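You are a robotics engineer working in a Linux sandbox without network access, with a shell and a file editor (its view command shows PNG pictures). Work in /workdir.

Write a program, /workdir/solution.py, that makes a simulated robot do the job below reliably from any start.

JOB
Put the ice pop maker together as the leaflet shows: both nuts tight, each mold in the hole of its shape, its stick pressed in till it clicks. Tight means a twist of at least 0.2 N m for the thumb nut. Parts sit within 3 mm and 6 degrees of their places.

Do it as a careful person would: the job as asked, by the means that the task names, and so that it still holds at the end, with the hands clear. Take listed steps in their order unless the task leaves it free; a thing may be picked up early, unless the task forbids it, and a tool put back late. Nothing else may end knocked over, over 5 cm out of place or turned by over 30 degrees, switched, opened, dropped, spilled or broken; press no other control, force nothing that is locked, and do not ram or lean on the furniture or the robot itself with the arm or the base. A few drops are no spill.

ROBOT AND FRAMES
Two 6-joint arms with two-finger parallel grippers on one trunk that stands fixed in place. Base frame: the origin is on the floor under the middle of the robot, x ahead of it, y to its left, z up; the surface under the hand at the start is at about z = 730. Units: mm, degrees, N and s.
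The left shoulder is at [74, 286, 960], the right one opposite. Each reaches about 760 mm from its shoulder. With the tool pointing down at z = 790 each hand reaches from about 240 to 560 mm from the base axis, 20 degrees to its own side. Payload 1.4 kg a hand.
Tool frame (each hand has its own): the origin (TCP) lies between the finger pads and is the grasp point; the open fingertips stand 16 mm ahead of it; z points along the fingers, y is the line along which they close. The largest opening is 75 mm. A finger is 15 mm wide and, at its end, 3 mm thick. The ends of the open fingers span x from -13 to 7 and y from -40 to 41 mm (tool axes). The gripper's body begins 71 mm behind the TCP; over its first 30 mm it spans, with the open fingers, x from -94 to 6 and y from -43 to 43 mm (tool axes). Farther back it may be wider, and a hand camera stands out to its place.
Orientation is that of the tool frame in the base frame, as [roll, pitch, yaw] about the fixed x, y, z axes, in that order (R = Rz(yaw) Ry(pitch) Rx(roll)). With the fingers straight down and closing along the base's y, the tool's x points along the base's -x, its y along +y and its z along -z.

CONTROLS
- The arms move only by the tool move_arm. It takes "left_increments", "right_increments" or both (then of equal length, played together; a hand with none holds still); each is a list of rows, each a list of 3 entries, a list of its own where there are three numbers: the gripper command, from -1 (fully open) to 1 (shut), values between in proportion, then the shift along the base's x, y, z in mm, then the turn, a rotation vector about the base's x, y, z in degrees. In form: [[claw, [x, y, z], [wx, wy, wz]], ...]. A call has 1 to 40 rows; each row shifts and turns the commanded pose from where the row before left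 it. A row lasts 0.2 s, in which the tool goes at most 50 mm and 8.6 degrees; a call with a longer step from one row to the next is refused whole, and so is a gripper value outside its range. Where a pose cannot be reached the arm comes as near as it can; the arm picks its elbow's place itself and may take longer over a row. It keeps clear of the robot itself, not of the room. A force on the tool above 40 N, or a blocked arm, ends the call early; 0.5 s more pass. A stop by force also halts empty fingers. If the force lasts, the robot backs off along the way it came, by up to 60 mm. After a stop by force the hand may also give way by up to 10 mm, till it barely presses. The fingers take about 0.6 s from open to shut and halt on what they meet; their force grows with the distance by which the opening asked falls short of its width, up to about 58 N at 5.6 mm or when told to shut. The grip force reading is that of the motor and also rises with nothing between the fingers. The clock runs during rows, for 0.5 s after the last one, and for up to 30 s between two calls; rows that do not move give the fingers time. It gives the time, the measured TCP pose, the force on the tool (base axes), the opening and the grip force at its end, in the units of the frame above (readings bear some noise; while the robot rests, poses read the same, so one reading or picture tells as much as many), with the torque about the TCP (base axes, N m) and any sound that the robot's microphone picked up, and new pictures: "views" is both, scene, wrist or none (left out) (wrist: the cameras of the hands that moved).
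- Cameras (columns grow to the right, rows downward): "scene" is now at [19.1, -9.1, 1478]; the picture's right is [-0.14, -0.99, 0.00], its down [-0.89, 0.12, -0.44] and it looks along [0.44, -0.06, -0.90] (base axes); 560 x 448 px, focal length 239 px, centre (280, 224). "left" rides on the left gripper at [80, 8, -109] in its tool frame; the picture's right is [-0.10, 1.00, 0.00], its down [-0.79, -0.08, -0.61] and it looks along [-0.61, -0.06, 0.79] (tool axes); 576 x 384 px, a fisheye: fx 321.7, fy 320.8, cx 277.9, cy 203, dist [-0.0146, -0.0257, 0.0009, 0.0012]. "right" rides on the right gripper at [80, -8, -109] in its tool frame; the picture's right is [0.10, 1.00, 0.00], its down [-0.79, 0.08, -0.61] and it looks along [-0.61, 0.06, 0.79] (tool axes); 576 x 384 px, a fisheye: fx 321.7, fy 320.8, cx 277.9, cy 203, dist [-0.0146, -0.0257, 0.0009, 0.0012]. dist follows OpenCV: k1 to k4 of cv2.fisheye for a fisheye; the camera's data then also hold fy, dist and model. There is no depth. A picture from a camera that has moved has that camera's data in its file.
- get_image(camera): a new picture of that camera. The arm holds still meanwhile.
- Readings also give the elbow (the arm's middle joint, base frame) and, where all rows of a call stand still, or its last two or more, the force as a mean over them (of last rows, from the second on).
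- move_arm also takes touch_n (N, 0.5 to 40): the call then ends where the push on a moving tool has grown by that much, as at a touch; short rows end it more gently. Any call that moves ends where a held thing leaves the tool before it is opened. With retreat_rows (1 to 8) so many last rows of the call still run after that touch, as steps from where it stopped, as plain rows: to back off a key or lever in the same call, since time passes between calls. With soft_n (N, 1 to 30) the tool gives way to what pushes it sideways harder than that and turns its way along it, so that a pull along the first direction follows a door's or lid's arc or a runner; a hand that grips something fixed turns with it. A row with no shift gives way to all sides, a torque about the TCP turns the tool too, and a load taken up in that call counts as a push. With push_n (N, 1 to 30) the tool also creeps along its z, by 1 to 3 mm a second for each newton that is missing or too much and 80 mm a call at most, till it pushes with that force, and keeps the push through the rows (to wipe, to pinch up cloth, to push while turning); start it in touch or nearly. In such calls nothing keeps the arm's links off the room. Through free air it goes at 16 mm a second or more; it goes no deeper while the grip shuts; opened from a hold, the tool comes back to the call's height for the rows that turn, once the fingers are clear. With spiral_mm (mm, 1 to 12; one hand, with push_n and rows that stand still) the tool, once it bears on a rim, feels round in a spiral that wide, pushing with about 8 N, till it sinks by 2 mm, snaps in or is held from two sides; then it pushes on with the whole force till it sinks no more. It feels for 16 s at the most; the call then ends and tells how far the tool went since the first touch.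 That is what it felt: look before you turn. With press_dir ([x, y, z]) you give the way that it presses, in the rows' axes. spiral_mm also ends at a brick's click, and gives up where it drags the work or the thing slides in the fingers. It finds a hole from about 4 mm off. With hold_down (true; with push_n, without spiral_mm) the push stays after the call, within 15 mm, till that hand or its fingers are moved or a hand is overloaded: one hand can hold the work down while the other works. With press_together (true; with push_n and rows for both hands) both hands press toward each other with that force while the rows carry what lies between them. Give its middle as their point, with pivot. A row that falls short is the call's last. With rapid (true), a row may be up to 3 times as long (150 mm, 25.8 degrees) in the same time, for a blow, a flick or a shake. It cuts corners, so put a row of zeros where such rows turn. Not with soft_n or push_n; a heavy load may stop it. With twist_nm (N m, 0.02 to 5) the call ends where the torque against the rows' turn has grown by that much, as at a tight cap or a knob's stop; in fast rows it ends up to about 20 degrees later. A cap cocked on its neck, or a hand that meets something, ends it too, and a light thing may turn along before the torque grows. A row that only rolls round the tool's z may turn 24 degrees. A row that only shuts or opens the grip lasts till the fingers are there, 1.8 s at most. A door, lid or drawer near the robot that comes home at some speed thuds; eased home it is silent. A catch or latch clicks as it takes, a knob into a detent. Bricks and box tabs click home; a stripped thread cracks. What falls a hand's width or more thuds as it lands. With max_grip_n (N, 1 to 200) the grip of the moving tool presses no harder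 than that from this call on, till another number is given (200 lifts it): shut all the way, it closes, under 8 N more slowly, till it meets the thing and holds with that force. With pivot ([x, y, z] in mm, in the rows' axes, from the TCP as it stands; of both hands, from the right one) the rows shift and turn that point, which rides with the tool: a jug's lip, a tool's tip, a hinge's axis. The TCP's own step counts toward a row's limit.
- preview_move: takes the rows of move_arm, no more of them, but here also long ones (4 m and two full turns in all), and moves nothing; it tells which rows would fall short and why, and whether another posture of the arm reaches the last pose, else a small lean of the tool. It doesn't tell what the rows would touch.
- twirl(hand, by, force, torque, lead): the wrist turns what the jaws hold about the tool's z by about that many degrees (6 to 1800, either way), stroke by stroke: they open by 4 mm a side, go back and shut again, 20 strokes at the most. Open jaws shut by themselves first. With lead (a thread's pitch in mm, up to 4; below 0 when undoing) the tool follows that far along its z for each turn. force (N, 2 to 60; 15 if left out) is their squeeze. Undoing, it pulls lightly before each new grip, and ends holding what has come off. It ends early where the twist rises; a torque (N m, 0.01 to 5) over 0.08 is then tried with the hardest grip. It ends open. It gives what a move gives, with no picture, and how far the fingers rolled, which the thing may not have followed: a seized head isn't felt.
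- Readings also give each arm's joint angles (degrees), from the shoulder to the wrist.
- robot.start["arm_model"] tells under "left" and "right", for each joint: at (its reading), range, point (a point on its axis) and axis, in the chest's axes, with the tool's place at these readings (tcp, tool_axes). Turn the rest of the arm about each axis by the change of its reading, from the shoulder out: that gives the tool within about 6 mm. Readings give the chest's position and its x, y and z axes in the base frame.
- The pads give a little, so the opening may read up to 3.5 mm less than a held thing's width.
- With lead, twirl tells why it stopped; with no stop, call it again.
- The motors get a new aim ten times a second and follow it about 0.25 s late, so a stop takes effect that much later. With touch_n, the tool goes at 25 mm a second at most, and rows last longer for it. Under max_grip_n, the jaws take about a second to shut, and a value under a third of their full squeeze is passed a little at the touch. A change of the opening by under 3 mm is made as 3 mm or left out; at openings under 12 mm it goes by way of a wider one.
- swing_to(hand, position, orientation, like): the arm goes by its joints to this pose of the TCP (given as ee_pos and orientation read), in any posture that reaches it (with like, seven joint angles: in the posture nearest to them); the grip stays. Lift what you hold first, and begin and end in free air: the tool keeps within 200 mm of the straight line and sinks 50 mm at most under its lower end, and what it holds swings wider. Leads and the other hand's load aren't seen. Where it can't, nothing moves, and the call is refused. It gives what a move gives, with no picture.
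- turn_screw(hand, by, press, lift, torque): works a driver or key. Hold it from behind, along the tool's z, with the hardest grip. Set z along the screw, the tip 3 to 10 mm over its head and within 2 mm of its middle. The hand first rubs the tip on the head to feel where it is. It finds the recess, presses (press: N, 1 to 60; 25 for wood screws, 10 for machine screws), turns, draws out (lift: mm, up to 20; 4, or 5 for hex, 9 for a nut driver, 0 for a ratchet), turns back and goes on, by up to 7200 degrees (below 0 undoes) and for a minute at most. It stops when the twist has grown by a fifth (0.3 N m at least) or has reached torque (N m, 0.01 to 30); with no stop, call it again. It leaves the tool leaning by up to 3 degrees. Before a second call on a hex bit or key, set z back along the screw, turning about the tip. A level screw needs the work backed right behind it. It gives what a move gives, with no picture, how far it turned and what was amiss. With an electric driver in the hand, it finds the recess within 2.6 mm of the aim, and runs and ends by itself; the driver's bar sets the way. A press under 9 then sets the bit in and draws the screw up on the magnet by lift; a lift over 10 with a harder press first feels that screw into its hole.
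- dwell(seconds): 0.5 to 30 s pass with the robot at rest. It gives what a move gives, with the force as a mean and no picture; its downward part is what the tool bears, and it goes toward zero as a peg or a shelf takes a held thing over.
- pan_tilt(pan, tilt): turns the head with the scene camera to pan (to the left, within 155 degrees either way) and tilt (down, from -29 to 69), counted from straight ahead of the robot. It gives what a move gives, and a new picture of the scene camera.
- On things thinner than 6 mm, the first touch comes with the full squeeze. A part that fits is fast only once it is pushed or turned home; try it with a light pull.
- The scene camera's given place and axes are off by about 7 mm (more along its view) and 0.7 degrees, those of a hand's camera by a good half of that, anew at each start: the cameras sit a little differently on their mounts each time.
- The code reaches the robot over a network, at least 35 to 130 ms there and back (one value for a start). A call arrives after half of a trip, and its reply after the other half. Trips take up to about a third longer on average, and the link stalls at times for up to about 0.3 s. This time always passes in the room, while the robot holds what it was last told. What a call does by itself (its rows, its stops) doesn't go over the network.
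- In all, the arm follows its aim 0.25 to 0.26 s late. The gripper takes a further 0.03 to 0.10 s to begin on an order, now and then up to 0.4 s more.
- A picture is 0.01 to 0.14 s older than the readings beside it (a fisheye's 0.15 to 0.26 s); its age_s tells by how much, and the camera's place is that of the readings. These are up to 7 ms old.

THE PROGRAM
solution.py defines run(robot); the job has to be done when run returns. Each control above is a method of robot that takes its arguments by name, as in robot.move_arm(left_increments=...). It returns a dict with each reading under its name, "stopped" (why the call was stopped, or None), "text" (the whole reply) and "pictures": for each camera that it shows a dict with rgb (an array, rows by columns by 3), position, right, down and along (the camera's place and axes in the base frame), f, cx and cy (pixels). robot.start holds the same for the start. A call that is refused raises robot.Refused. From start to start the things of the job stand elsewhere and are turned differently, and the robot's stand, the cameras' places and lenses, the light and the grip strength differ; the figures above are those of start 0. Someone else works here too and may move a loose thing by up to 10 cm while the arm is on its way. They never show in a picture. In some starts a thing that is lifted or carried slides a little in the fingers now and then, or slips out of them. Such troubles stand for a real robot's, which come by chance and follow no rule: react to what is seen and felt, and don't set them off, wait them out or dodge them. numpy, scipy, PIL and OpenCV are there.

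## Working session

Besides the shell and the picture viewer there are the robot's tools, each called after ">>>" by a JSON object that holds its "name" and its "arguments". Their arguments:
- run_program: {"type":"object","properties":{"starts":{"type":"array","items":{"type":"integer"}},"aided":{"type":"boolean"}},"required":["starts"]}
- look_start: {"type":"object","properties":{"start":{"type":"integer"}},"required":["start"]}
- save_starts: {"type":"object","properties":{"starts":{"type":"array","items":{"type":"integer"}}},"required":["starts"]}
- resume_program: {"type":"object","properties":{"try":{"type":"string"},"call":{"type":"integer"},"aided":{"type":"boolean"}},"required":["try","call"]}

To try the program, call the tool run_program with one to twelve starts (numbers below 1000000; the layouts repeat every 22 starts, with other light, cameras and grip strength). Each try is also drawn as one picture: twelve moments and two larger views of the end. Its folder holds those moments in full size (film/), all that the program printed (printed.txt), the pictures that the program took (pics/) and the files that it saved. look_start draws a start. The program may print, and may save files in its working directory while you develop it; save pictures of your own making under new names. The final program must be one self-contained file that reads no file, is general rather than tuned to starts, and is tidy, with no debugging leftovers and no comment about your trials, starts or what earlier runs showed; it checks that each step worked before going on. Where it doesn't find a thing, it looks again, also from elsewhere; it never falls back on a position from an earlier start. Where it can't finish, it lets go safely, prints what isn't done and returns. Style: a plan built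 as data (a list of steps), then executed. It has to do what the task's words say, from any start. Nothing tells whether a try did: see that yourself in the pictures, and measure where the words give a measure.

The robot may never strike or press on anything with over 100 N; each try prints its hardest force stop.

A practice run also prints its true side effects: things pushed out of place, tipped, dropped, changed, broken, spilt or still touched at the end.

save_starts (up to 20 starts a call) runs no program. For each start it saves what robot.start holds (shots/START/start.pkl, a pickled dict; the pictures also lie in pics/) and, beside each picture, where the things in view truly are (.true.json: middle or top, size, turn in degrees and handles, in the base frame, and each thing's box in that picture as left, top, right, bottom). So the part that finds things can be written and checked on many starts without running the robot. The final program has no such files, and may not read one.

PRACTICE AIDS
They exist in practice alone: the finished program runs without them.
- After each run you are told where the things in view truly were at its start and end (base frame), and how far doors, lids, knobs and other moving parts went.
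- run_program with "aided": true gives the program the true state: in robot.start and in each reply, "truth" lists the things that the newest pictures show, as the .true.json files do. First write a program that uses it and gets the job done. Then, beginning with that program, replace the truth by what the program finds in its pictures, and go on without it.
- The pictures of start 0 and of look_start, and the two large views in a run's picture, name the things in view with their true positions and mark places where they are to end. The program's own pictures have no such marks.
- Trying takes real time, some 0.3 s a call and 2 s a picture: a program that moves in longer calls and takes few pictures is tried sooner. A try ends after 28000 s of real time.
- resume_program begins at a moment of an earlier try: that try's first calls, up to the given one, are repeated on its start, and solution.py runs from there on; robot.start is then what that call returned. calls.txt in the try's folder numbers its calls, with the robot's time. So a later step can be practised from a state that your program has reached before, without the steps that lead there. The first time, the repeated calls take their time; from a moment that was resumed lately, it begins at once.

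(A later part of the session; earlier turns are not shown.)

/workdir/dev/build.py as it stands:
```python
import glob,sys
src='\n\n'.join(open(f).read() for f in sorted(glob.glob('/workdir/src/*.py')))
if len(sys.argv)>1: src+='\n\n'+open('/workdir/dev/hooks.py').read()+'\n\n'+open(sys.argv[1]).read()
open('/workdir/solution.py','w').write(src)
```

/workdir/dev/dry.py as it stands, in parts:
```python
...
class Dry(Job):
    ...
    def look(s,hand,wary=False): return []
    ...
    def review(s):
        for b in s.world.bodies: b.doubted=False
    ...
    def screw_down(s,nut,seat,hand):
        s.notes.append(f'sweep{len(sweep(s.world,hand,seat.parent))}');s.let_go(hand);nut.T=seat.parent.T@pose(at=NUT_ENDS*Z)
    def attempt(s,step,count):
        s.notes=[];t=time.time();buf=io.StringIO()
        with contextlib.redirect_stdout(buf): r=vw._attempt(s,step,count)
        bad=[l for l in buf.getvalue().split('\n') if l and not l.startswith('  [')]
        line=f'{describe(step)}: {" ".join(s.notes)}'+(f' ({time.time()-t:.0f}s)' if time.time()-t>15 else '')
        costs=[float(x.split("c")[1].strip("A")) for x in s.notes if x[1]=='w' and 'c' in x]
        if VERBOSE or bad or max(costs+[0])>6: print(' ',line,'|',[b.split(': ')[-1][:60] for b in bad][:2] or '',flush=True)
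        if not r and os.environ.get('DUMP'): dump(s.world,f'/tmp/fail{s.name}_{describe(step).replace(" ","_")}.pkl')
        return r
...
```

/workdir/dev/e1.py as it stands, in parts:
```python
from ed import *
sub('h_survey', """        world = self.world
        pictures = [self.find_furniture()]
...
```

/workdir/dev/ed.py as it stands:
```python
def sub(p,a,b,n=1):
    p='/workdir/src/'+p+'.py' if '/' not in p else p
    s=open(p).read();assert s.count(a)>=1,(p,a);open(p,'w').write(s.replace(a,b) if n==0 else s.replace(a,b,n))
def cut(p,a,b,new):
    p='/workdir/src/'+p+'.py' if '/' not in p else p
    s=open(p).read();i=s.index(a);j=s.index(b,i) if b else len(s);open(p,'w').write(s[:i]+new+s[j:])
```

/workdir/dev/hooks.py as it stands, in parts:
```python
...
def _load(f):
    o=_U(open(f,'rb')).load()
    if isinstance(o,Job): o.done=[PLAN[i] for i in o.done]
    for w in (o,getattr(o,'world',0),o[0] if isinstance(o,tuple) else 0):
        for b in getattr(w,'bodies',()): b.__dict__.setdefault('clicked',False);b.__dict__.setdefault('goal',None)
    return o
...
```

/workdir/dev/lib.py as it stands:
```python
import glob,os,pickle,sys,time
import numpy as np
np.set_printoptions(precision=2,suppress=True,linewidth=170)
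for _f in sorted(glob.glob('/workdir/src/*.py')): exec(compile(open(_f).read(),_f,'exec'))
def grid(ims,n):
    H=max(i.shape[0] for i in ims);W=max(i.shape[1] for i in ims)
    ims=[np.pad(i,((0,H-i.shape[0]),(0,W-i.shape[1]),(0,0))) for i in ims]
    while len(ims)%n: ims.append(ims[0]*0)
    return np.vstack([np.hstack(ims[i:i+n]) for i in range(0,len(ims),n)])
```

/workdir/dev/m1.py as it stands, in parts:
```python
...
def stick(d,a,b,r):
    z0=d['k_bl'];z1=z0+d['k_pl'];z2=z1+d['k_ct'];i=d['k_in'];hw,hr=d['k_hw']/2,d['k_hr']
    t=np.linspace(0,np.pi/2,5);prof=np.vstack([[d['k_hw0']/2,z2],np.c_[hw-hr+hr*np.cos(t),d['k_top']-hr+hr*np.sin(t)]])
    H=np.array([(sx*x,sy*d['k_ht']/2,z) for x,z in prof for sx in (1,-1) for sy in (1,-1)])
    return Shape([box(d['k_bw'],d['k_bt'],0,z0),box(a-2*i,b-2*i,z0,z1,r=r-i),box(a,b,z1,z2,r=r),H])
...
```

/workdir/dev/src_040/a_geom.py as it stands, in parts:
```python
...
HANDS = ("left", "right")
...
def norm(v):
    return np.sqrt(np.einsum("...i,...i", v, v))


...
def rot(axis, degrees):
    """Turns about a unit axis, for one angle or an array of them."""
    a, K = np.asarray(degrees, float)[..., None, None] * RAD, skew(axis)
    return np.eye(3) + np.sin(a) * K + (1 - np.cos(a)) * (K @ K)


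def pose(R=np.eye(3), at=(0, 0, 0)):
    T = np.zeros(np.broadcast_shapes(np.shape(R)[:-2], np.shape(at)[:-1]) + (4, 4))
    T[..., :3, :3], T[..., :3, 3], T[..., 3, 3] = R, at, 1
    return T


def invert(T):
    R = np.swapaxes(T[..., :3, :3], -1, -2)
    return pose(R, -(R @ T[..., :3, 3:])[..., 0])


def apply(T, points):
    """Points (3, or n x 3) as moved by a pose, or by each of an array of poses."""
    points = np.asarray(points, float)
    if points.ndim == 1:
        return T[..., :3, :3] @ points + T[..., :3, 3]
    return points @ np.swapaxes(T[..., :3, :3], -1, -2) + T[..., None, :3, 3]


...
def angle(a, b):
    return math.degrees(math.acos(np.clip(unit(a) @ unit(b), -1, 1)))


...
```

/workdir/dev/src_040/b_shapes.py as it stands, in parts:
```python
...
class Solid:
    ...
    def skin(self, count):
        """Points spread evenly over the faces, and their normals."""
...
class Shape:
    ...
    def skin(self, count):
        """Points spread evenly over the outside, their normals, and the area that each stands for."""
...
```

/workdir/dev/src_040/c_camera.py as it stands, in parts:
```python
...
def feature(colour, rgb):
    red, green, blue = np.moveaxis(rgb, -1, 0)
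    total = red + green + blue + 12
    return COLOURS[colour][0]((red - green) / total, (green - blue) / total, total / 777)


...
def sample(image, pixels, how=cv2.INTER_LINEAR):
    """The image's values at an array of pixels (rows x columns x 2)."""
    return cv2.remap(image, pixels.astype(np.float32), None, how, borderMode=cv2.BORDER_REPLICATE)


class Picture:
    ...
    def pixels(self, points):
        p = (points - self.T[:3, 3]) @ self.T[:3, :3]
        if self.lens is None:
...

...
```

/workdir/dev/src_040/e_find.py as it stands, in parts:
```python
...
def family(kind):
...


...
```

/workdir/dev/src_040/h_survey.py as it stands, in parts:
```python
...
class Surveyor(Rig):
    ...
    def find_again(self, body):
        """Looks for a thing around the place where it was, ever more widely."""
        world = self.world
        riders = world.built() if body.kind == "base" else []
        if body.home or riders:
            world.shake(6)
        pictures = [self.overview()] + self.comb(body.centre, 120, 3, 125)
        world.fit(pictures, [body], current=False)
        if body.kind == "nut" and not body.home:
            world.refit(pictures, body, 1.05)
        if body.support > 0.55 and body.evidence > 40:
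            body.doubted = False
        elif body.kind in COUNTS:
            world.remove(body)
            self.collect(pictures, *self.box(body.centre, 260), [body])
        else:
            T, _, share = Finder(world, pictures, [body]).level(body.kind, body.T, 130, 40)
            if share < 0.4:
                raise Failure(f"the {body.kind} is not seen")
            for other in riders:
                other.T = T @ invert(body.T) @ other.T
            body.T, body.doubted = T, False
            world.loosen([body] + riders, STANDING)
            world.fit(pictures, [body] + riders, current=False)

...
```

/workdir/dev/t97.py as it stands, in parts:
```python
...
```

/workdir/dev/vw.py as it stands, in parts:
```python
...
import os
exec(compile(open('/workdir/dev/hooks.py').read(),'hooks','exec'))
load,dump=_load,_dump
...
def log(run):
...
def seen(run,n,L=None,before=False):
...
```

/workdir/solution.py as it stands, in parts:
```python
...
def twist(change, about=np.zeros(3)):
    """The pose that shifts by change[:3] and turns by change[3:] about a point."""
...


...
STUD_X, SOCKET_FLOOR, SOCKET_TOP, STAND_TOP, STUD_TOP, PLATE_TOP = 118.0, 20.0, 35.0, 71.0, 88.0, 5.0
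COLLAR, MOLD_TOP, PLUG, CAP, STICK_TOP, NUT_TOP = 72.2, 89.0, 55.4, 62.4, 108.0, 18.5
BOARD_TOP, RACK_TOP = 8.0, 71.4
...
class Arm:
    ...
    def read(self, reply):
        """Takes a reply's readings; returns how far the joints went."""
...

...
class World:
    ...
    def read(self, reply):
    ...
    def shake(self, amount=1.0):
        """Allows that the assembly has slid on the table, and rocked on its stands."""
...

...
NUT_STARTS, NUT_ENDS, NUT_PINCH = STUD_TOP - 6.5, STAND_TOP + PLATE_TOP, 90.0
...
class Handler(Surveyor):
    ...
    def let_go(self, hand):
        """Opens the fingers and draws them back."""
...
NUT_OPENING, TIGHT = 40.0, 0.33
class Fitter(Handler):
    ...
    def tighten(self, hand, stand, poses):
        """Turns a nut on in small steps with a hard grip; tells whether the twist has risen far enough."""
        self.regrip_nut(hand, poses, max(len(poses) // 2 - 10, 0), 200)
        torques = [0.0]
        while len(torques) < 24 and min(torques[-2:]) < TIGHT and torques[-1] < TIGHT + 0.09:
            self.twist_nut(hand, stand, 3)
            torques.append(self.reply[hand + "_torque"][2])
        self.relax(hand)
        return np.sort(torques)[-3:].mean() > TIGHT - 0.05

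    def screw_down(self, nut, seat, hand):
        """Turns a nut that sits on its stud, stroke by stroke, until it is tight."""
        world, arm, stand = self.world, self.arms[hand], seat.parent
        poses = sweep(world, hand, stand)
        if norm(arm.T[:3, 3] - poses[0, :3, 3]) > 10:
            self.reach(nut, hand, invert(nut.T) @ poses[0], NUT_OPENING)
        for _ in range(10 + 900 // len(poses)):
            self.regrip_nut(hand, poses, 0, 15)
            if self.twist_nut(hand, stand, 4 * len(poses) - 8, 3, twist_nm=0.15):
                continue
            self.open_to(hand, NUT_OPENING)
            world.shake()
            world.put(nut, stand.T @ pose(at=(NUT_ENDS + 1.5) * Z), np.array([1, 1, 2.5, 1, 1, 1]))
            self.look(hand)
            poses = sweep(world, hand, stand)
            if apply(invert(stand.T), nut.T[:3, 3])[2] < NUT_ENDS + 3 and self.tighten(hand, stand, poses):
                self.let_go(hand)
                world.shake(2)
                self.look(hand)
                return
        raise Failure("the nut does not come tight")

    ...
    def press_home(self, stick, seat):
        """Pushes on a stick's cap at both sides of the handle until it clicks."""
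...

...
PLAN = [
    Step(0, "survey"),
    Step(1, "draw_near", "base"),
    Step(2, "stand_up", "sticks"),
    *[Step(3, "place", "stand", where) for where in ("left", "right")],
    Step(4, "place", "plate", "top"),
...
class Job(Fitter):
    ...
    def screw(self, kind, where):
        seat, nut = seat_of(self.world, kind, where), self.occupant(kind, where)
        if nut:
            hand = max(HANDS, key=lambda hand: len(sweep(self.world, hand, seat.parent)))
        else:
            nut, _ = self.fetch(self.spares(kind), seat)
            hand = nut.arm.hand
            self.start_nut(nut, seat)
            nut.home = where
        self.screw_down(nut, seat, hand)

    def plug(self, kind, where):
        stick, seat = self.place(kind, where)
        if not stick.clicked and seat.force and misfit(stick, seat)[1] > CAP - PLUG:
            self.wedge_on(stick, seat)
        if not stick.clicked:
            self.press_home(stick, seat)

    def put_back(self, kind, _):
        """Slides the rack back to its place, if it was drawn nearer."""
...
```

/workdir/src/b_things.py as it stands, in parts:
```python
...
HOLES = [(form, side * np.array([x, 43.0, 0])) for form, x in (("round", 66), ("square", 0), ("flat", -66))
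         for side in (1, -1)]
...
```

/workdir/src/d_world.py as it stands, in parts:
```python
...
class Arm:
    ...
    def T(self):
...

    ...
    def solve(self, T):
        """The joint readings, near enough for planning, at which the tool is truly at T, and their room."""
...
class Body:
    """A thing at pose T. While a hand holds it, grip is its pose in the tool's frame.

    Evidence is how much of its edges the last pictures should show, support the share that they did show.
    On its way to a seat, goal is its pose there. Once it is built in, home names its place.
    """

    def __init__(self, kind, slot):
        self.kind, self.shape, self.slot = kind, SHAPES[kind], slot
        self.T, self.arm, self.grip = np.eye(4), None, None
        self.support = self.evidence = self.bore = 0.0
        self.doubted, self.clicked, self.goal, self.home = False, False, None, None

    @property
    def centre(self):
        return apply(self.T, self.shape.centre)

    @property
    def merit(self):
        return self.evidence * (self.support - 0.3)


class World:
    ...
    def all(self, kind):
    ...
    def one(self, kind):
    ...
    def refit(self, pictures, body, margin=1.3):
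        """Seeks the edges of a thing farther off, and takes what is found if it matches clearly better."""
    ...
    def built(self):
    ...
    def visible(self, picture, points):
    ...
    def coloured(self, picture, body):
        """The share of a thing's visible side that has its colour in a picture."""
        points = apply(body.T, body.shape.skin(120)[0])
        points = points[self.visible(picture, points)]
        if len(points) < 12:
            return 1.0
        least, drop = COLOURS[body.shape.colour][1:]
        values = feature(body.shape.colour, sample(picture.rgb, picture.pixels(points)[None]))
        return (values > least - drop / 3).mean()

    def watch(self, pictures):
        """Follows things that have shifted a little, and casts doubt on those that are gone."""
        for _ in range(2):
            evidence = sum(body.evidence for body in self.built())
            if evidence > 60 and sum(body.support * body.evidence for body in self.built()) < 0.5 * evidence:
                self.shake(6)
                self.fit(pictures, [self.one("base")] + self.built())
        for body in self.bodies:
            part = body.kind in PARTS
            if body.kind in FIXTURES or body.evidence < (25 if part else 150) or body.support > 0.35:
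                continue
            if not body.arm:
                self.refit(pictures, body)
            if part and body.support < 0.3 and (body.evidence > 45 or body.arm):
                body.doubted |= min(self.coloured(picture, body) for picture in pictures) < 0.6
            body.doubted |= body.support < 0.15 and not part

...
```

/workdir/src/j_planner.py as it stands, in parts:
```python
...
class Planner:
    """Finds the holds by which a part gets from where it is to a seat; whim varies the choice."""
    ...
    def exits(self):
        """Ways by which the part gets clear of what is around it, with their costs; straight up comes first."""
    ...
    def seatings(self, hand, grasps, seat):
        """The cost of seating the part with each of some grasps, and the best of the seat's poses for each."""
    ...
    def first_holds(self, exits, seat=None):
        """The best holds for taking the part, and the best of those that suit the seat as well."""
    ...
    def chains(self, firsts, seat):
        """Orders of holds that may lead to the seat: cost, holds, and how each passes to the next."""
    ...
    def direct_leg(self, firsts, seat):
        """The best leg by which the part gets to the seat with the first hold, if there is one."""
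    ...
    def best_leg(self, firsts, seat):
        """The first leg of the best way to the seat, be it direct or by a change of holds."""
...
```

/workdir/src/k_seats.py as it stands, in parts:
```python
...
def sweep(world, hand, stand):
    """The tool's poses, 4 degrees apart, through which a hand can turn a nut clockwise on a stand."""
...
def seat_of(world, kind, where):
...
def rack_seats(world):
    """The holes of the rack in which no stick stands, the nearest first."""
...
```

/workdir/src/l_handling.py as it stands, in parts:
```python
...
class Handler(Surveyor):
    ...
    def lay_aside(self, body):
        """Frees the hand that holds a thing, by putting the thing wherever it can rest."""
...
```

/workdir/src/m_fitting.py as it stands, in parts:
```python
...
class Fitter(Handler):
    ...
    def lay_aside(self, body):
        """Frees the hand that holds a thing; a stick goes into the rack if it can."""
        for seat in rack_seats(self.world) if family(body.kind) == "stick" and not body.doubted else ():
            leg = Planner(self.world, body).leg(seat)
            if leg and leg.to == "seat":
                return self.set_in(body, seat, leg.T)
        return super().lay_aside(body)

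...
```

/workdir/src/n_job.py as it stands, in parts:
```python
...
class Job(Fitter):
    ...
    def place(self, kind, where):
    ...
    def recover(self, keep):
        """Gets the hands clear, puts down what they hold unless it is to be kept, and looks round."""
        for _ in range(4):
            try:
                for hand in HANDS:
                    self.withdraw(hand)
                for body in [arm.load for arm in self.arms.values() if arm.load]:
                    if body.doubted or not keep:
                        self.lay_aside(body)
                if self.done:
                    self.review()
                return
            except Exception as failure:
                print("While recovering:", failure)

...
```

```bash
cd /workdir/dev; cat > t120.py <<'EOF'
from vw import *
run='041_start51';L=log(run)
for n in (551,573,755):
    w,pics=seen(run,n,L);p=pics[0]
    print(n,'cast',np.median(w.casts[p.name],0))
    for b in w.all('square mold')+w.all('square stick'):
        pts=apply(b.T,b.shape.skin(300)[0]);pts=pts[w.visible(p,pts)]
        if len(pts)<5: continue
        c=sample(p.rgb,p.pixels(pts)[None])[0];f=feature('yellow',c)
        t=c.sum(1)+12
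        tr=min([t for t in L[n]['truth'] if 'square' in t['name']],key=lambda t:norm(t['centre']-b.centre))
        print('  ',b.kind,b.home,(b.centre-tr['centre']).round(1),f'{b.support:.2f}','rgb',np.median(c,0).round(),'u',np.percentile((c[:,0]-c[:,1])/t,(20,50,80)),'v',np.percentile((c[:,1]-c[:,2])/t,(20,50,80)),'f',np.percentile(f,(20,50,80)),'col',round(w.coloured(p,b),2))
EOF
python3 t120.py
```

```text
551 cast [1.06 1.01 0.93]
   square mold near [-3.2  2.7  0.2] 0.15 rgb [168. 153. 100.] u [0.   0.02 0.1 ] v [0.08 0.15 0.19] f [0.08 0.13 0.17] col 0.46
   square mold far [-3.5  2.1  0.1] 0.92 rgb [197. 177.  81.] u [0.02 0.03 0.09] v [0.16 0.21 0.24] f [0.15 0.2  0.22] col 0.8
   square stick None [-3.4  2.4 -0.8] 0.60 rgb [195. 171.  72.] u [0.03 0.05 0.09] v [0.14 0.2  0.28] f [0.14 0.18 0.26] col 0.81
573 cast [1.06 1.01 0.93]
   square mold near [-2.8  2.3 -0.7] 0.25 rgb [169. 167. 100.] u [0.01 0.03 0.1 ] v [0.1  0.15 0.2 ] f [0.1  0.14 0.18] col 0.58
   square mold far [-3.6  1.7 -0.2] 0.92 rgb [203. 189.  96.] u [0.01 0.03 0.1 ] v [0.16 0.21 0.24] f [0.16 0.19 0.22] col 0.88
   square stick None [-3.4  2.4 -0.8] 0.67 rgb [208. 183.  72.] u [0.01 0.06 0.09] v [0.15 0.2  0.28] f [0.14 0.19 0.25] col 0.76
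755 cast [1.05 1.02 0.94]
   square mold far [-3.5  1.9 -0.5] 0.89 rgb [215. 199. 106.] u [0.   0.03 0.1 ] v [0.15 0.2  0.25] f [0.14 0.19 0.21] col 0.86
   square mold near [-2.9  2.  -0.7] 0.31 rgb [173. 161.  83.] u [0.   0.05 0.11] v [0.12 0.16 0.22] f [0.11 0.14 0.19] col 0.4
   square stick None [-3.4  2.3 -0.9] 0.69 rgb [212. 179.  70.] u [0.01 0.07 0.1 ] v [0.16 0.2  0.28] f [0.14 0.19 0.26] col 0.74
```

```bash
cd /workdir; for r in 61 64; do echo "-- $r"; sed -n '/screw left nut #0/,/place far round mold #0/p' runs/041_start$r/out.txt | cut -c1-150 | awk '/feel_for/{f=f" "$4;next}{if(f)print "   feel",f;f="";print}'; done; sed -n '/place near round mold #0/,/place near square mold #0/p' runs/041_start62/out.txt | cut -c1-150 | head -24
```

```text
-- 61
== [256] t=568.1 cpu=189 screw left nut #0
  [256] pinch nut at [ 186. -399.  744.] right w25 z11 t26 c1.7 askew exit [  0.   0. 120.]
  [264] pinch -> opening 26.2
  [0] way_out (1, array([  0.,   0., 120.]))
  [272] take -> sup 0.64/24 off plan [ -2.6  -0.2   1.1  -0.5 -10.1  -0.5]
screw left nut, attempt 1: no way is found to bring the nut to its place
== [273] t=620.3 cpu=215 screw left nut #1
screw left nut, attempt 2: no way is found to bring the nut to its place
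== [273] t=620.3 cpu=216 screw left nut #2
screw left nut, attempt 3: no way is found to bring the nut to its place
  [273] lay_aside nut [ 229.8 -394.7  881.1] z[-0.46  0.02  0.89] x[-0.71  0.6  -0.38] sup 0.64/24
  [273] put_down nut [ 420. -328.  801.] [0. 0. 1.]
  [281] put_down -> nut [ 422.3 -326.7  810. ] z[0.02 0.05 1.  ] x[ 0.77  0.64 -0.04] sup 0.72/50
== [281] t=637.6 cpu=218 screw left nut #3
  [281] pinch nut at [ 422. -327.  810.] right w25 z14 t12 c0.9 exit [ 0.  0. 25.]
  [289] pinch -> opening 26.0
  [292] take -> sup 0.67/37 off plan [-0.2 -0.8  1.9  0.2 -3.  -0.1]
  [292] put_down nut [387.  57. 826.] [0. 0. 1.]
  [300] put_down -> nut [386.8  55.9 834.9] z[-0.  0.  1.] x[0.66 0.75 0.  ] sup 0.74/50
  [300] pinch nut at [387.  56. 835.] left w25 z11 t0 c1.0 exit [ 0.  0. 25.]
  [307] pinch -> opening 25.6
  [310] take -> sup 0.74/31 off plan [-0.  -0.5 -2.6  0.  -1.8  0. ]
  [310] insert t2
   feel  -2.8
  [319] insert -> [1.1 0.6 0.1]
  [364] stopped: stopped in row 20 (left hand): the torque grew by the amount asked; the commanded pose is now the measured one
  [366] tighten sweep 58
  [378] tighten -> True
== [381] t=880.1 cpu=231 place far round mold #0
-- 64
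== [189] t=458.8 cpu=70 screw left nut #0
  [189] pinch nut at [ 269. -529.  747.] right w25 z11 t3 c0.4 exit [ 0.  0. 25.]
  [198] pinch -> opening 25.6
  [201] take -> sup 0.65/29 off plan [-1.4 -0.1 -1.7 -0.3 -1.7 -0. ]
  [201] put_down nut [ 266. -377.  801.] [0. 0. 1.]
  [209] put_down -> nut [ 264.7 -375.2  811. ] z[ 0.   -0.02  1.  ] x[-0.14 -0.99 -0.02] sup 0.63/47
  [209] pinch nut at [ 265. -375.  811.] right w25 z11 t1 c0.3 exit [ 0.  0. 25.]
  [217] pinch -> opening 25.8
  [220] take -> sup 0.67/32 off plan [ 1.6 -0.4  1.2 -0.1 -2.2 -0.1]
  [220] put_down nut [ 229. -518.  738.] [0. 0. 1.]
  [228] put_down -> nut [ 228.7 -518.7  747.4] z[0.02 0.01 1.  ] x[ 0.76 -0.65 -0.01] sup 0.68/46
  [228] pinch nut at [ 229. -519.  747.] right w25 z11 t1 c0.3 exit [ 0.  0. 25.]
  [234] pinch -> opening 25.8
  [237] take -> sup 0.69/31 off plan [-1.4 -0.4 -1.2  0.3 -0.7  0. ]
  [237] put_down nut [ 224. -521.  738.] [0. 0. 1.]
  [245] put_down -> nut [ 224.  -523.4  747.7] z[-0.   -0.03  1.  ] x[-0.3  -0.95 -0.03] sup 0.74/48
  [245] pinch nut at [ 224. -523.  748.] right w25 z11 t2 c0.2 exit [ 0.  0. 25.]
  [251] pinch -> opening 25.6
  [254] take -> sup 0.63/31 off plan [-1.5 -0.2 -0.3 -0.3 -0.5  0. ]
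  [254] put_down nut [ 249. -521.  738.] [0. 0. 1.]
  [262] put_down -> nut [ 249.3 -521.7  747.4] z[0.   0.03 1.  ] x[ 1.   -0.06 -0.  ] sup 0.67/48
  [262] pinch nut at [ 249. -522.  747.] right w25 z11 t2 c0.4 exit [ 0.  0. 25.]
  [268] pinch -> opening 25.8
  [271] take -> sup 0.70/31 off plan [-0.8 -0.1 -1.1 -0.3 -1.7  0. ]
  [271] put_down nut [ 248. -519.  738.] [0. 0. 1.]
  [279] put_down -> nut [ 248.  -518.   747.2] z[-0.   -0.03  1.  ] x[0.99 0.14 0.01] sup 0.69/48
  [279] pinch nut at [ 248. -518.  747.] right w25 z11 t1 c0.5 exit [ 0.  0. 25.]
  [285] pinch -> opening 26.0
  [288] take -> sup 0.65/31 off plan [ 0.  -0.  -1.  -0.5 -1.4  0. ]
  [288] put_down nut [ 285. -305.  801.] [0. 0. 1.]
  [296] put_down -> nut [ 284.  -304.9  810.6] z[0.03 0.02 1.  ] x[-0.23  0.97 -0.01] sup 0.69/48
  [296] pinch nut at [ 284. -305.  811.] right w25 z11 t2 c0.6 exit [ 0.  0. 25.]
  [302] pinch -> opening 26.0
  [305] take -> sup 0.68/32 off plan [-1.3  0.1 -1.4  0.5 -1.7 -0. ]
  [305] put_down nut [232. -50. 730.] [0. 0. 1.]
  [313] put_down -> nut [232.8 -49.6 738.7] z[0.02 0.05 1.  ] x[-0.66  0.75 -0.03] sup 0.69/48
screw left nut, attempt 1: no way is found to bring the nut to its place
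== [313] t=722.8 cpu=159 screw left nut #1
  [313] pinch nut at [233. -50. 739.] right w25 z11 t3 c0.9 exit [ 0.  0. 25.]
  [321] pinch -> opening 26.0
  [324] take -> sup 0.65/31 off plan [-0.5  0.4 -1.1  0.   1.3 -0. ]
  [324] put_down nut [ 246. -515.  738.] [0. 0. 1.]
  [333] put_down -> nut [ 245.5 -516.2  747.2] z[-0.01 -0.03  1.  ] x[ 0.92 -0.38 -0.  ] sup 0.73/48
  [333] pinch nut at [ 246. -516.  747.] right w25 z14 t2 c0.6 exit [ 0.  0. 25.]
  [343] pinch -> opening 26.0
  [346] take -> sup 0.62/33 off plan [-0.1 -0.2  0.4 -0.2  1.8 -0. ]
  [346] put_down nut [387. -31. 825.] [0. 0. 1.]
  [354] put_down -> nut [385.5 -31.9 834.5] z[-0.   -0.03  1.  ] x[ 1.   -0.08  0.  ] sup 0.73/48
  [354] pinch nut at [385. -32. 835.] left w25 z11 t2 c1.5 exit [ 0.  0. 25.]
  [364] pinch -> opening 25.8
  [367] take -> sup 0.56/36 off plan [-0.4 -0.9  0.6  0.4 -0.2  0. ]
  [367] insert t6
   feel  3.1 2.8 3.5 3.3 2.6 3.5 4.1 3.9 3.8 4.0
screw left nut, attempt 2: the nut does not go in
== [473] t=1006.4 cpu=189 screw left nut #2
  [473] insert t7
   feel  3.9 3.7 3.2 3.8 3.7 4.5 4.0 3.9 3.9 3.4
screw left nut, attempt 3: the nut does not go in
  [567] lay_aside nut [392.8  15.8 899.9] z[0.08 0.08 0.99] x[-0.73 -0.67  0.11] sup 0.65/31
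  [567] put_down nut [353. 272. 738.] [0. 0. 1.]
  [575] put_down -> nut [353.2 270.8 746.2] z[ 0.02 -0.04  1.  ] x[-0.15  0.99  0.04] sup 0.62/50
== [575] t=1171.1 cpu=192 screw left nut #3
  [575] pinch nut at [353. 271. 746.] left w25 z14 t2 c0.7 exit [ 0.  0. 25.]
  [582] pinch -> opening 26.0
  [585] take -> sup 0.68/32 off plan [-1.6  0.1 -0.8  0.2 -0.4  0. ]
  [585] put_down nut [390. 215. 738.] [0. 0. 1.]
  [593] put_down -> nut [390.  213.9 746.6] z[0.01 0.03 1.  ] x[-1.   -0.02  0.01] sup 0.61/48
  [593] pinch nut at [390. 214. 747.] left w25 z14 t2 c1.0 exit [ 0.  0. 25.]
  [601] pinch -> opening 26.0
  [604] take -> sup 0.61/35 off plan [-0.1 -0.4  0.1  0.2  1.2  0. ]
  [604] insert t1
   feel  -4.1
  [612] insert -> [ 1.8 -1.   0.6]
  [655] stopped: stopped in row 22 (left hand): the torque grew by the amount asked; the commanded pose is now the measured one
  [657] tighten sweep 58
  [667] tighten -> True
== [670] t=1387.0 cpu=204 place far round mold #0
== [422] t=892.7 cpu=72 place near round mold #0
  [422] pinch round mold at [301. 248. 782.] left w40 z88 t15 c0.1 exit [ 0.  0. 25.]
  [430] pinch -> opening 38.2
  [433] take -> sup 0.64/127 off plan [-2.3  1.9  0.2 -1.2 -0.1  0.3]
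  [433] insert t15
  [434] stopped: stopped in row 14 (left hand): the held thing left the tool; the commanded pose is now the measured one
  [434] heard: thud [[0.8, 0.2, -0.3]]
place near round mold, attempt 1: the left arm was stopped on its way: stopped in row 14 (left hand): the held thing left the tool; the commanded pose
== [434] t=914.2 cpu=74 place near round mold #1
  [434] insert t15
place near round mold, attempt 2: the round mold has slipped out of the left hand
  [437] find_again round mold [398.1  51.1 750. ] z[-0.  0.  1.] x[1.   0.02 0.  ] sup 0.64/127
  [443] low ['round mold 0.00/77?']
  [445] low ['round mold 0.00/12?']
  [447] low ['round mold 0.00/59?']
  [450] low ['round mold 0.00/31?']
  [452] low ['round mold 0.00/31?']
  [454] low ['round mold 0.00/48?']
  [454] adopt -> round mold [375.2 144.1 781.8] z[ 0.   -0.1   0.99] x[-0.62  0.78  0.08] sup 0.77/509
== [454] t=964.1 cpu=80 place near square mold #0
```

```bash
cd /workdir/dev; cat > t121.py <<'EOF'
from vw import *
from vw import _tilt
job=load('/workdir/runs/041_start64/w/job189.pkl');w=job.world
seat=seat_of(w,'nut','left');print(seat.hands,{h:len(sweep(w,h,seat.parent)) for h in HANDS})
for n in (189,228,254):
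    if n>189: w=load(f'/workdir/runs/041_start64/w/{n if n!=254 else 262}.pkl');seat=seat_of(w,'nut','left')
    nut=[b for b in w.all('nut') if not b.home][0]
    p=Planner(w,nut);ex=list(itertools.islice(p.exits(),1));firsts=p.first_holds(ex,seat)
    d=p.direct_leg(firsts,seat);print(n,seat.hands,'direct',d and (d.cost,d.hold.hand))
    for h in HANDS:
        s=p.seatings(h,p.every,seat)[0];print('  ',h,np.isfinite(s).sum(),s.min())
    ch=sorted(p.chains(firsts,seat),key=lambda c:c[0])
    print([(round(c[0],1),[h.hand[0] for h in c[1]],c[2]) for c in ch[:40:5]])
    l=p.best_leg(firsts,seat);print(l.cost,l.to,l.next and l.next.hand,l.T[:3,3],l.next and (w.arms[l.next.hand].solve(l.T@l.next.T)))
EOF
python3 t121.py; python3 t97.py 041_start64 354-480 nut stand | cut -c1-200 | head -12
```

```text
['left'] {'left': 58, 'right': 10}
189 ['left'] direct None
   left 0 inf
   right 0 inf
[]
354  nut [-0.5  6.1  0.5] y1.3 0.73/48 |
357  nut [0.2 5.8 0.3] y-1.0 0.70/46 | nut [0.2 5.4 1.5] y-29.5 0.75/35 |
367  nut* [ 0.3  5.5 -1. ] y-1.0 0.56/36 | nut [0.2 5.5 1.5] y-29.4 0.74/37 |
369  nut* [ 0.4  5.8 -0.5] y-1.1 0.66/31 |
378  nut* [ 0.5  5.3 -1.2] y-0.9 0.63/31 |
387  nut* [ 0.6  5.4 -0.4] y-0.8 0.67/31 |
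400  nut* [ 0.7  5.  -0.2] y-0.9 0.64/30 |
410  nut* [ 0.4  5.9 -0.8] y-0.7 0.65/30 |
419  nut* [ 0.   5.2 -0.7] y-0.7 0.66/30 |
430  nut* [ 0.7  5.9 -0.5] y-0.4 0.58/30 |
444  nut* [ 0.4  5.6 -0.5] y-1.0 0.66/31 |
455  nut* [ 0.6  5.4 -0.4] y-0.7 0.65/30 |Traceback (most recent call last):
  File "/workdir/dev/t121.py", line 14, in <module>
    l=p.best_leg(firsts,seat);print(l.cost,l.to,l.next and l.next.hand,l.T[:3,3],l.next and (w.arms[l.next.hand].solve(l.T@l.next.T)))
                                    ^^^^^^
AttributeError: 'NoneType' object has no attribute 'cost'
```

```bash
cd /workdir/dev; cat > t121.py <<'EOF'
from vw import *
from vw import _tilt
L=log('041_start64')
for n in ('job189',201,228,313,354,378,604):
    w=load(f'/workdir/runs/041_start64/w/{n}.pkl');w=getattr(w,'world',w)
    seat=seat_of(w,'nut','left');st=seat.parent
    nut=[b for b in w.all('nut') if not b.home][0]
    p=Planner(w,nut)
    print(n,seat.hands,{h:len(sweep(w,h,st)) for h in HANDS},'stand z',st.T[:3,2],st.centre,'plate z',w.one('plate').T[:3,2],'base z',w.one('base').T[:3,2],[np.isfinite(p.seatings(h,p.every,seat)[0]).sum() for h in HANDS],'nut z',nut.T[:3,2])
for n in (189,354,378,604): print([(t['name'],t['centre'],t.get('yaw'),t.get('size'),t.get('tilt')) for t in L[n].get('truth',[]) if 'stand' in t['name'] or 'plate' in t['name']])
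EOF
python3 t121.py; sed -n '/place left stand #0/,/screw left nut #0/p' ../runs/041_start64/out.txt | cut -c1-150 | head -40
```

```text
job189 ['left'] {'left': 58, 'right': 10} stand z [0.07 0.11 0.99] [391.41   8.46 793.05] plate z [-0.01  0.    1.  ] base z [0. 0. 1.] [np.int64(0), np.int64(0)] nut z [ 0.   -0.06  1.  ]
201 ['left'] {'left': 58, 'right': 10} stand z [0.07 0.11 0.99] [391.41   8.47 793.06] plate z [-0.01  0.    1.  ] base z [0. 0. 1.] [np.int64(0), np.int64(0)] nut z [-0.   -0.04  1.  ]
228 ['left'] {'left': 58, 'right': 10} stand z [0.07 0.11 0.99] [391.32   8.65 792.96] plate z [-0. -0.  1.] base z [-0.  0.  1.] [np.int64(0), np.int64(0)] nut z [0.02 0.01 1.  ]
313 ['left'] {'left': 58, 'right': 12} stand z [0.07 0.09 0.99] [391.19   9.24 792.49] plate z [-0.  0.  1.] base z [0. 0. 1.] [np.int64(0), np.int64(0)] nut z [0.02 0.05 1.  ]
354 ['left'] {'left': 58, 'right': 13} stand z [0.07 0.08 0.99] [391.2    9.1  792.42] plate z [-0.  0.  1.] base z [0. 0. 1.] [np.int64(36), np.int64(0)] nut z [-0.   -0.03  1.  ]
378 ['left'] {'left': 58, 'right': 13} stand z [0.07 0.08 0.99] [391.2    9.23 792.45] plate z [-0.  0.  1.] base z [-0.  0.  1.] [np.int64(0), np.int64(0)] nut z [0.07 0.06 1.  ]
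604 ['left', 'right'] {'left': 58, 'right': 58} stand z [-0.01  0.03  1.  ] [390.77   8.05 793.66] plate z [-0.  0.  1.] base z [-0. -0.  1.] [np.int64(36), np.int64(36)] nut z [0.01 0.07 1.  ]
[('end stand', [390.0, 3.0, 794.0], -90.0, [12.0, 56.0, 88.0], 0), ('end stand', [390.0, -233.0, 794.0], -91.0, [12.0, 56.0, 88.0], 0), ('mold plate', [390.0, -115.0, 831.0], 90.0, [272.0, 154.0, 23.0], 0)]
[('end stand', [390.0, 3.0, 794.0], -90.0, [12.0, 56.0, 88.0], 0), ('end stand', [390.0, -233.0, 794.0], -91.0, [12.0, 56.0, 88.0], 0), ('mold plate', [390.0, -115.0, 831.0], 90.0, [272.0, 154.0, 23.0], 0)]
[('end stand', [390.0, 2.0, 794.0], -90.0, [12.0, 56.0, 88.0], 0), ('end stand', [390.0, -233.0, 794.0], -91.0, [12.0, 56.0, 88.0], 0), ('mold plate', [390.0, -115.0, 831.0], 90.0, [272.0, 154.0, 23.0], 0)]
[('end stand', [390.0, 2.0, 794.0], -90.0, [12.0, 56.0, 88.0], 0), ('end stand', [390.0, -233.0, 794.0], -91.0, [12.0, 56.0, 88.0], 0), ('mold plate', [390.0, -115.0, 831.0], 90.0, [272.0, 154.0, 23.0], 0)]
== [34] t=104.1 cpu=54 place left stand #0
  [34] pinch stand at [ 341. -495.  782.] right w12 z56 t15 c0.0 exit [ 0.  0. 25.]
  [40] pinch -> opening 11.2
  [43] take -> sup 0.79/70 off plan [-4.  -0.8 -0.7 -0.2 -3.2 -0.4]
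  [43] insert t12
  [50] feel_for -> -1.7 [0.7, -0.3, 3.8]
  [62] feel_for -> -1.7 [0.4, 0.1, 0.0]
  [63] insert -> [1.8 2.8 0.6]
  [67] set_in -> [0.9 0.1 0.3] sup 0.69/87
== [67] t=184.6 cpu=59 place right stand #0
  [67] pinch stand at [ 436. -494.  781.] right w12 z56 t15 c0.0 exit [ 0.  0. 55.]
  [73] pinch -> opening 11.2
  [77] take -> sup 0.83/73 off plan [ 1.  -0.2 -1.8 -0.5 -0.4  0.1]
  [77] insert t14
  [84] insert -> [0.3 0.9 0.4]
  [88] set_in -> [ 0.5 -0.   0.2] sup 0.78/80
== [88] t=220.6 cpu=61 place top plate #0
  [88] pinch plate at [340. 265. 761.] left w48 z16 t30 c3.0 exit [ 0.  0. 75.]
  [95] pinch -> opening 47.6
  [100] take -> sup 0.82/472 off plan [-0.6 -0.  -0.5  0.1  0.3  0.1]
  [100] insert t30
  [111] feel_for -> -10.3 [4.1, -6.6, -3.2]
  [112] insert -> [ 1.2 -0.7  0.4]
  [116] set_in -> [ 0.8 -0.5  0.2] sup 0.77/502
== [116] t=270.8 cpu=64 screw right nut #0
  [116] pinch nut at [ 212. -508.  748.] right w25 z11 t3 c0.2 exit [ 0.  0. 25.]
  [123] pinch -> opening 25.6
  [126] take -> sup 0.65/30 off plan [-0.2  0.4 -1.5 -0.1 -0.9 -0. ]
  [126] insert t1
  [132] insert -> [ 1.  -2.4  0.1]
  [175] stopped: stopped in row 15 (right hand): the torque grew by the amount asked; the commanded pose is now the measured one
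  [177] tighten sweep 59
  [186] tighten -> True
== [189] t=458.8 cpu=70 screw left nut #0
```

```bash
cd /workdir/dev; cat > /tmp/e4.py <<'EOF'
from ed import *
sub('d_world','''        return (values > least - drop / 3).mean()
''','''        return (values > least - drop * (1.2 if body.home else 0.33)).mean()  # No wood lies behind a built-in part.
''')
sub('d_world','''            if not body.arm:
                self.refit(pictures, body)
            if part and body.support < 0.3 and (body.evidence > 45 or body.arm):
                body.doubted |= min(self.coloured(picture, body) for picture in pictures) < 0.6
''','''            if body.kind == "stand" and body.home and any(plate.home for plate in self.all("plate")):
                continue  # The plate hides it, and keeps it in its place.
            if not body.arm:
                self.refit(pictures, body)
            if part and body.support < 0.3 and (body.evidence > 45 or body.arm):
                body.doubted |= min(self.coloured(picture, body) for picture in pictures) < 0.6 / (1 + body.alarms)
''')
sub('d_world','''    On its way to a seat, goal is its pose there. Once it is built in, home names its place.
''','''    On its way to a seat, goal is its pose there. Once it is built in, home names its place, and alarms counts
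    the times that it was doubted there without cause.
''')
sub('d_world','''self.support = self.evidence = self.bore = 0.0''','''self.support = self.evidence = self.bore = self.alarms = 0.0''')
sub('h_survey','''            body.doubted = False
        elif''','''            body.doubted = False
            body.alarms += bool(body.home)
        elif''')
sub('n_job','''                for body in [arm.load for arm in self.arms.values() if arm.load]:
                    if body.doubted or not keep:
                        self.lay_aside(body)
''','''                for body in [arm.load for arm in self.arms.values() if arm.load]:
                    if body.doubted or not keep:
                        with contextlib.suppress(Failure):
                            self.review()
                        self.lay_aside(body)
''')
sub('m_fitting','''        for seat in rack_seats(self.world) if family(body.kind) == "stick" and not body.doubted else ():
''','''        sure = not any(other.doubted for other in self.world.bodies)
        for seat in rack_seats(self.world) if family(body.kind) == "stick" and sure else ():
''')
sub('/workdir/dev/hooks.py',"b.__dict__.setdefault('goal',None)","b.__dict__.setdefault('goal',None);b.__dict__.setdefault('alarms',0)")
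EOF
PYTHONPATH=. python3 /tmp/e4.py; python3 t120.py | grep near; cat > t122.py <<'EOF'
# built-in parts: worst estimated lean / relative offsets over a batch
from vw import *
for d in sorted(glob.glob('/workdir/runs/04[01]_start*')):
    worst={}
    for f in glob.glob(d+'/w/[0-9]*[0-9].pkl'):
        w=load(f)
        for b in w.built():
            l=angle(b.T[:3,2],Z) if b.kind!='nut' else min(angle(b.T[:3,2],Z),angle(b.T[:3,2],-Z))
            k=family(b.kind)
            if l>worst.get(k,(0,))[0]: worst[k]=(round(l,1),int(f.split('/')[-1][:-4]))
    print(d[-11:],{k:v for k,v in worst.items() if v[0]>3.5})
EOF
python3 t122.py
```

```text
   square mold near [-3.2  2.7  0.2] 0.15 rgb [168. 153. 100.] u [0.   0.02 0.1 ] v [0.08 0.15 0.19] f [0.08 0.13 0.17] col 0.85
   square mold near [-2.8  2.3 -0.7] 0.25 rgb [169. 167. 100.] u [0.01 0.03 0.1 ] v [0.1  0.15 0.2 ] f [0.1  0.14 0.18] col 0.92
   square mold near [-2.9  2.  -0.7] 0.31 rgb [173. 161.  83.] u [0.   0.05 0.11] v [0.12 0.16 0.22] f [0.11 0.14 0.19] col 0.88
040_start44 {}
040_start48 {}
040_start49 {}
040_start53 {}
040_start54 {'plate': (4.0, 753), 'mold': (4.9, 698), 'stand': (4.0, 753), 'nut': (5.3, 802), 'stick': (4.2, 753)}
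040_start55 {'nut': (4.7, 659)}
040_start57 {}
040_start58 {'nut': (4.4, 769)}
040_start60 {}
040_start62 {'stick': (15.7, 1200)}
040_start65 {'stand': (34.3, 847), 'nut': (39.3, 845), 'plate': (13.2, 254)}
040_start78 {'nut': (5.0, 797)}
041_start46 {}
041_start50 {'plate': (4.2, 255), 'stand': (12.7, 654), 'nut': (3.7, 255)}
041_start51 {'nut': (4.0, 776)}
041_start59 {}
041_start61 {}
041_start62 {}
041_start63 {}
041_start64 {'stand': (7.5, 222)}
041_start65 {'nut': (4.2, 671)}
041_start78 {'plate': (5.9, 741), 'mold': (6.1, 738), 'stand': (6.1, 741), 'nut': (8.1, 741), 'stick': (5.2, 741)}
041_start89 {}
041_start91 {'plate': (5.4, 782), 'mold': (5.3, 782), 'stand': (5.6, 784), 'nut': (6.1, 778)}
```

```bash
cd /workdir; ls runs/041_start65 | head; wc runs/041_start65/calls.txt; sed -n '176,180p' runs/041_start65/calls.txt | cut -c1-260; grep -c snap runs/041_start65/calls.txt; ls runs/041_start65/pics | wc -l; ls runs/041_start65/pics | tail -4; ls runs/041_start65/film | tr '\n' ' '; cat > dev/final.py <<'EOF'
# final.py BATCH: last true pose of every part relative to the plate (aided runs)
from vw import *
for d in sorted(glob.glob(f'/workdir/runs/{sys.argv[1]}_start*')):
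    L=log(d.split('/')[-1]);ns=[n for n in sorted(L) if L[n].get('truth')][-5:]
    seen_={}
    for n in ns:
        for t in L[n]['truth']: seen_[(t['name'],tuple((np.array(t['centre'][:2])/30).round()))]=t
    pl=[t for t in seen_.values() if 'plate' in t['name']][-1];T=pose(rot(Z,pl['yaw']),pl['centre'])
    s=[]
    for t in seen_.values():
        if any(k in t['name'] for k in ('mold','stick','nut')) and t is not pl:
            p=apply(invert(T),np.array(t['centre']));goal=min([at for f,at in HOLES]+[np.array([x,0,0]) for x in (118,-118)],key=lambda a:norm(a[:2]-p[:2]))
            s.append((t['name'].split()[0][0]+t['name'].split()[-1][0],round(norm(goal[:2]-p[:2]),1),round(p[2]),t.get('tilt')))
    print(d[-11:],'plate tilt',pl.get('tilt'),'worst xy',max(x[1] for x in s),'tilt',max(x[3] or 0 for x in s),'z',sorted({(x[0],x[2]) for x in s if x[0][1]!='m' or x[2]!=-34}))
EOF
cd dev; python3 final.py 041
```

```text
calls.txt
film
film.png
log.pkl
out.txt
pics
printed.txt
solution.py
w
  912  3648 19474 runs/041_start65/calls.txt
176 451.8 s move_arm
177 453.8 s move_arm
178 460.4 s move_arm
179 462.0 s move_arm
180 466.1 s move_arm
0
262
968_right.json
968_right.png
970_right.json
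970_right.png
00_0s.png 01_35s.png 02_113s.png 03_190s.png 04_266s.png 05_452s.png 06_618s.png 07_949s.png 08_1110s.png 09_1300s.png 10_1611s.png 11_1850s.png 041_start46 plate tilt 0 worst xy 1.0 tilt 0 z [('rs', 3), ('ss', 3), ('tn', 3)]
041_start50 plate tilt 0 worst xy 1.9 tilt 0 z [('rs', 3), ('ss', 3), ('tn', 3)]
041_start51 plate tilt 0 worst xy 2.2 tilt 0 z [('fs', 3), ('rs', 3), ('ss', 3), ('tn', 3)]
041_start59 plate tilt 0 worst xy 2.0 tilt 0 z [('rs', 3), ('ss', 3), ('tn', 3)]
041_start61 plate tilt 0 worst xy 1.4 tilt 0 z [('rs', 3), ('ss', 3), ('tn', 3)]
041_start62 plate tilt 0 worst xy 2.0 tilt 0 z [('fs', 3), ('rs', 3), ('ss', 3), ('tn', 3)]
041_start63 plate tilt 0 worst xy 1.8 tilt 0 z [('rs', 3), ('ss', 3), ('tn', 3)]
041_start64 plate tilt 0 worst xy 1.4 tilt 0 z [('rs', 3), ('ss', 3), ('tn', 3)]
041_start65 plate tilt 0 worst xy 1.8 tilt 0 z [('rs', 3), ('ss', 3), ('tn', 3)]
041_start78 plate tilt 0 worst xy 1.9 tilt 1 z [('fs', 3), ('rs', 3), ('ss', 3), ('tn', 3)]
041_start89 plate tilt 0 worst xy 1.7 tilt 0 z [('rs', 3), ('ss', 3), ('tn', 3)]
041_start91 plate tilt 0 worst xy 1.8 tilt 1 z [('fs', 3), ('rs', 3), ('ss', 3), ('tn', 3)]
```

```bash
cd /workdir/dev; cat > /tmp/e5.py <<'EOF'
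from ed import *
sub('m_fitting','''with a hard grip; tells whether the twist has risen far enough."""''','''with a hard grip; gives the twist that it has come to."""''')
sub('m_fitting','''        return np.sort(torques)[-3:].mean() > TIGHT - 0.05
''','''        return np.sort(torques)[-3:].mean()
''')
sub('m_fitting','''stroke by stroke, until it is tight."""''','''stroke by stroke, until it is tight; gives the twist."""''')
sub('m_fitting','''            if apply(invert(stand.T), nut.T[:3, 3])[2] < NUT_ENDS + 3 and self.tighten(hand, stand, poses):
                self.let_go(hand)
                world.shake(2)
                self.look(hand)
                return
''','''            down = apply(invert(stand.T), nut.T[:3, 3])[2] < NUT_ENDS + 3
            torque = self.tighten(hand, stand, poses) if down else 0
            if torque > TIGHT - 0.05:
                self.let_go(hand)
                world.shake(2)
                self.look(hand)
                return torque
''')
sub('n_job','''        self.screw_down(nut, seat, hand)
''','''        torque = self.screw_down(nut, seat, hand)
        print(f"The {where} nut is tight, with {torque:.2f} N m.")
''')
sub('n_job','''            self.press_home(stick, seat)
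''','''            self.press_home(stick, seat)
        print(f"The {where} {kind}", "has clicked." if stick.clicked else "is pressed home.")
''')
sub('/workdir/dev/dry.py',"nut.T=seat.parent.T@pose(at=NUT_ENDS*Z)\n","nut.T=seat.parent.T@pose(at=NUT_ENDS*Z);return .4\n")
sub('/workdir/dev/dry.py',"if l and not l.startswith('  [')]","if l and not l.startswith(('  [','The '))]")
EOF
PYTHONPATH=. python3 /tmp/e5.py; export OMP_NUM_THREADS=1 OPENBLAS_NUM_THREADS=1; python3 dry.py 1 | cut -c1-200; python3 build.py; cd ..; awk 'length>120' solution.py | wc -l; wc -l solution.py; python3 - <<'EOF'
import ast,builtins,sys
src=open('/workdir/solution.py').read();tree=ast.parse(src)
ns={};exec(compile(src,'solution','exec'),ns)
import symtable
def walk(t):
    for s in t.get_symbols():
        if s.is_global() and s.is_referenced() and s.get_name() not in ns and not hasattr(builtins,s.get_name()): print('undefined',s.get_name(),t.get_name())
    for c in t.get_children(): walk(c)
walk(symtable.symtable(src,'s','exec'))
import re
for n in ast.walk(tree):
    if isinstance(n,(ast.FunctionDef,ast.ClassDef)) and len(re.findall(r'\b'+n.name+r'\b',src))<2: print('unused',n.name)
for k in ns:
    if k.isupper() and len(re.findall(r'\b'+k+r'\b',src))<2: print('unused',k)
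EOF
grep -n -i -E "truth|open\(|pickle|start [0-9]|trial[s ]" solution.py | head
```

```text
layout 1
  LEFT [] cpu 70 sim 751
0
3125 solution.py
undefined hand top
undefined side top
undefined form top
undefined x top
undefined y top
undefined kind top
undefined where top
unused STICK_TOP
605:    """An arm's readings, and the errors that lie between them and the truth."""
1173:                trial = np.repeat(poses, tries, 0)
1175:                trial = spun(trial, steps, shape.centre)
1178:                    trial = trial @ pose(rot(Z, rolls))
1215:        trial = self.world.add(kind, T, np.array([2, 2, 2, 3, 3, 5.0]))
1318:            if len(close):  # The arm's controller keeps clear of the platform by the readings, not by the truth.
```

```bash
cd /workdir/dev; PYTHONPATH=. python3 - <<'EOF'
from ed import *
sub('b_things','COLLAR, MOLD_TOP, PLUG, CAP, STICK_TOP, NUT_TOP = 72.2, 89.0, 55.4, 62.4, 108.0, 18.5','COLLAR, MOLD_TOP, PLUG, CAP, NUT_TOP = 72.2, 89.0, 55.4, 62.4, 18.5')
EOF
grep -l STICK_TOP *.py; python3 build.py; python3 -c "exec(open('/workdir/solution.py').read());print(len(PLAN))"; rm -rf src_042; cp -r ../src src_042; cp ../solution.py clean_042.py
```

```text
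22
```

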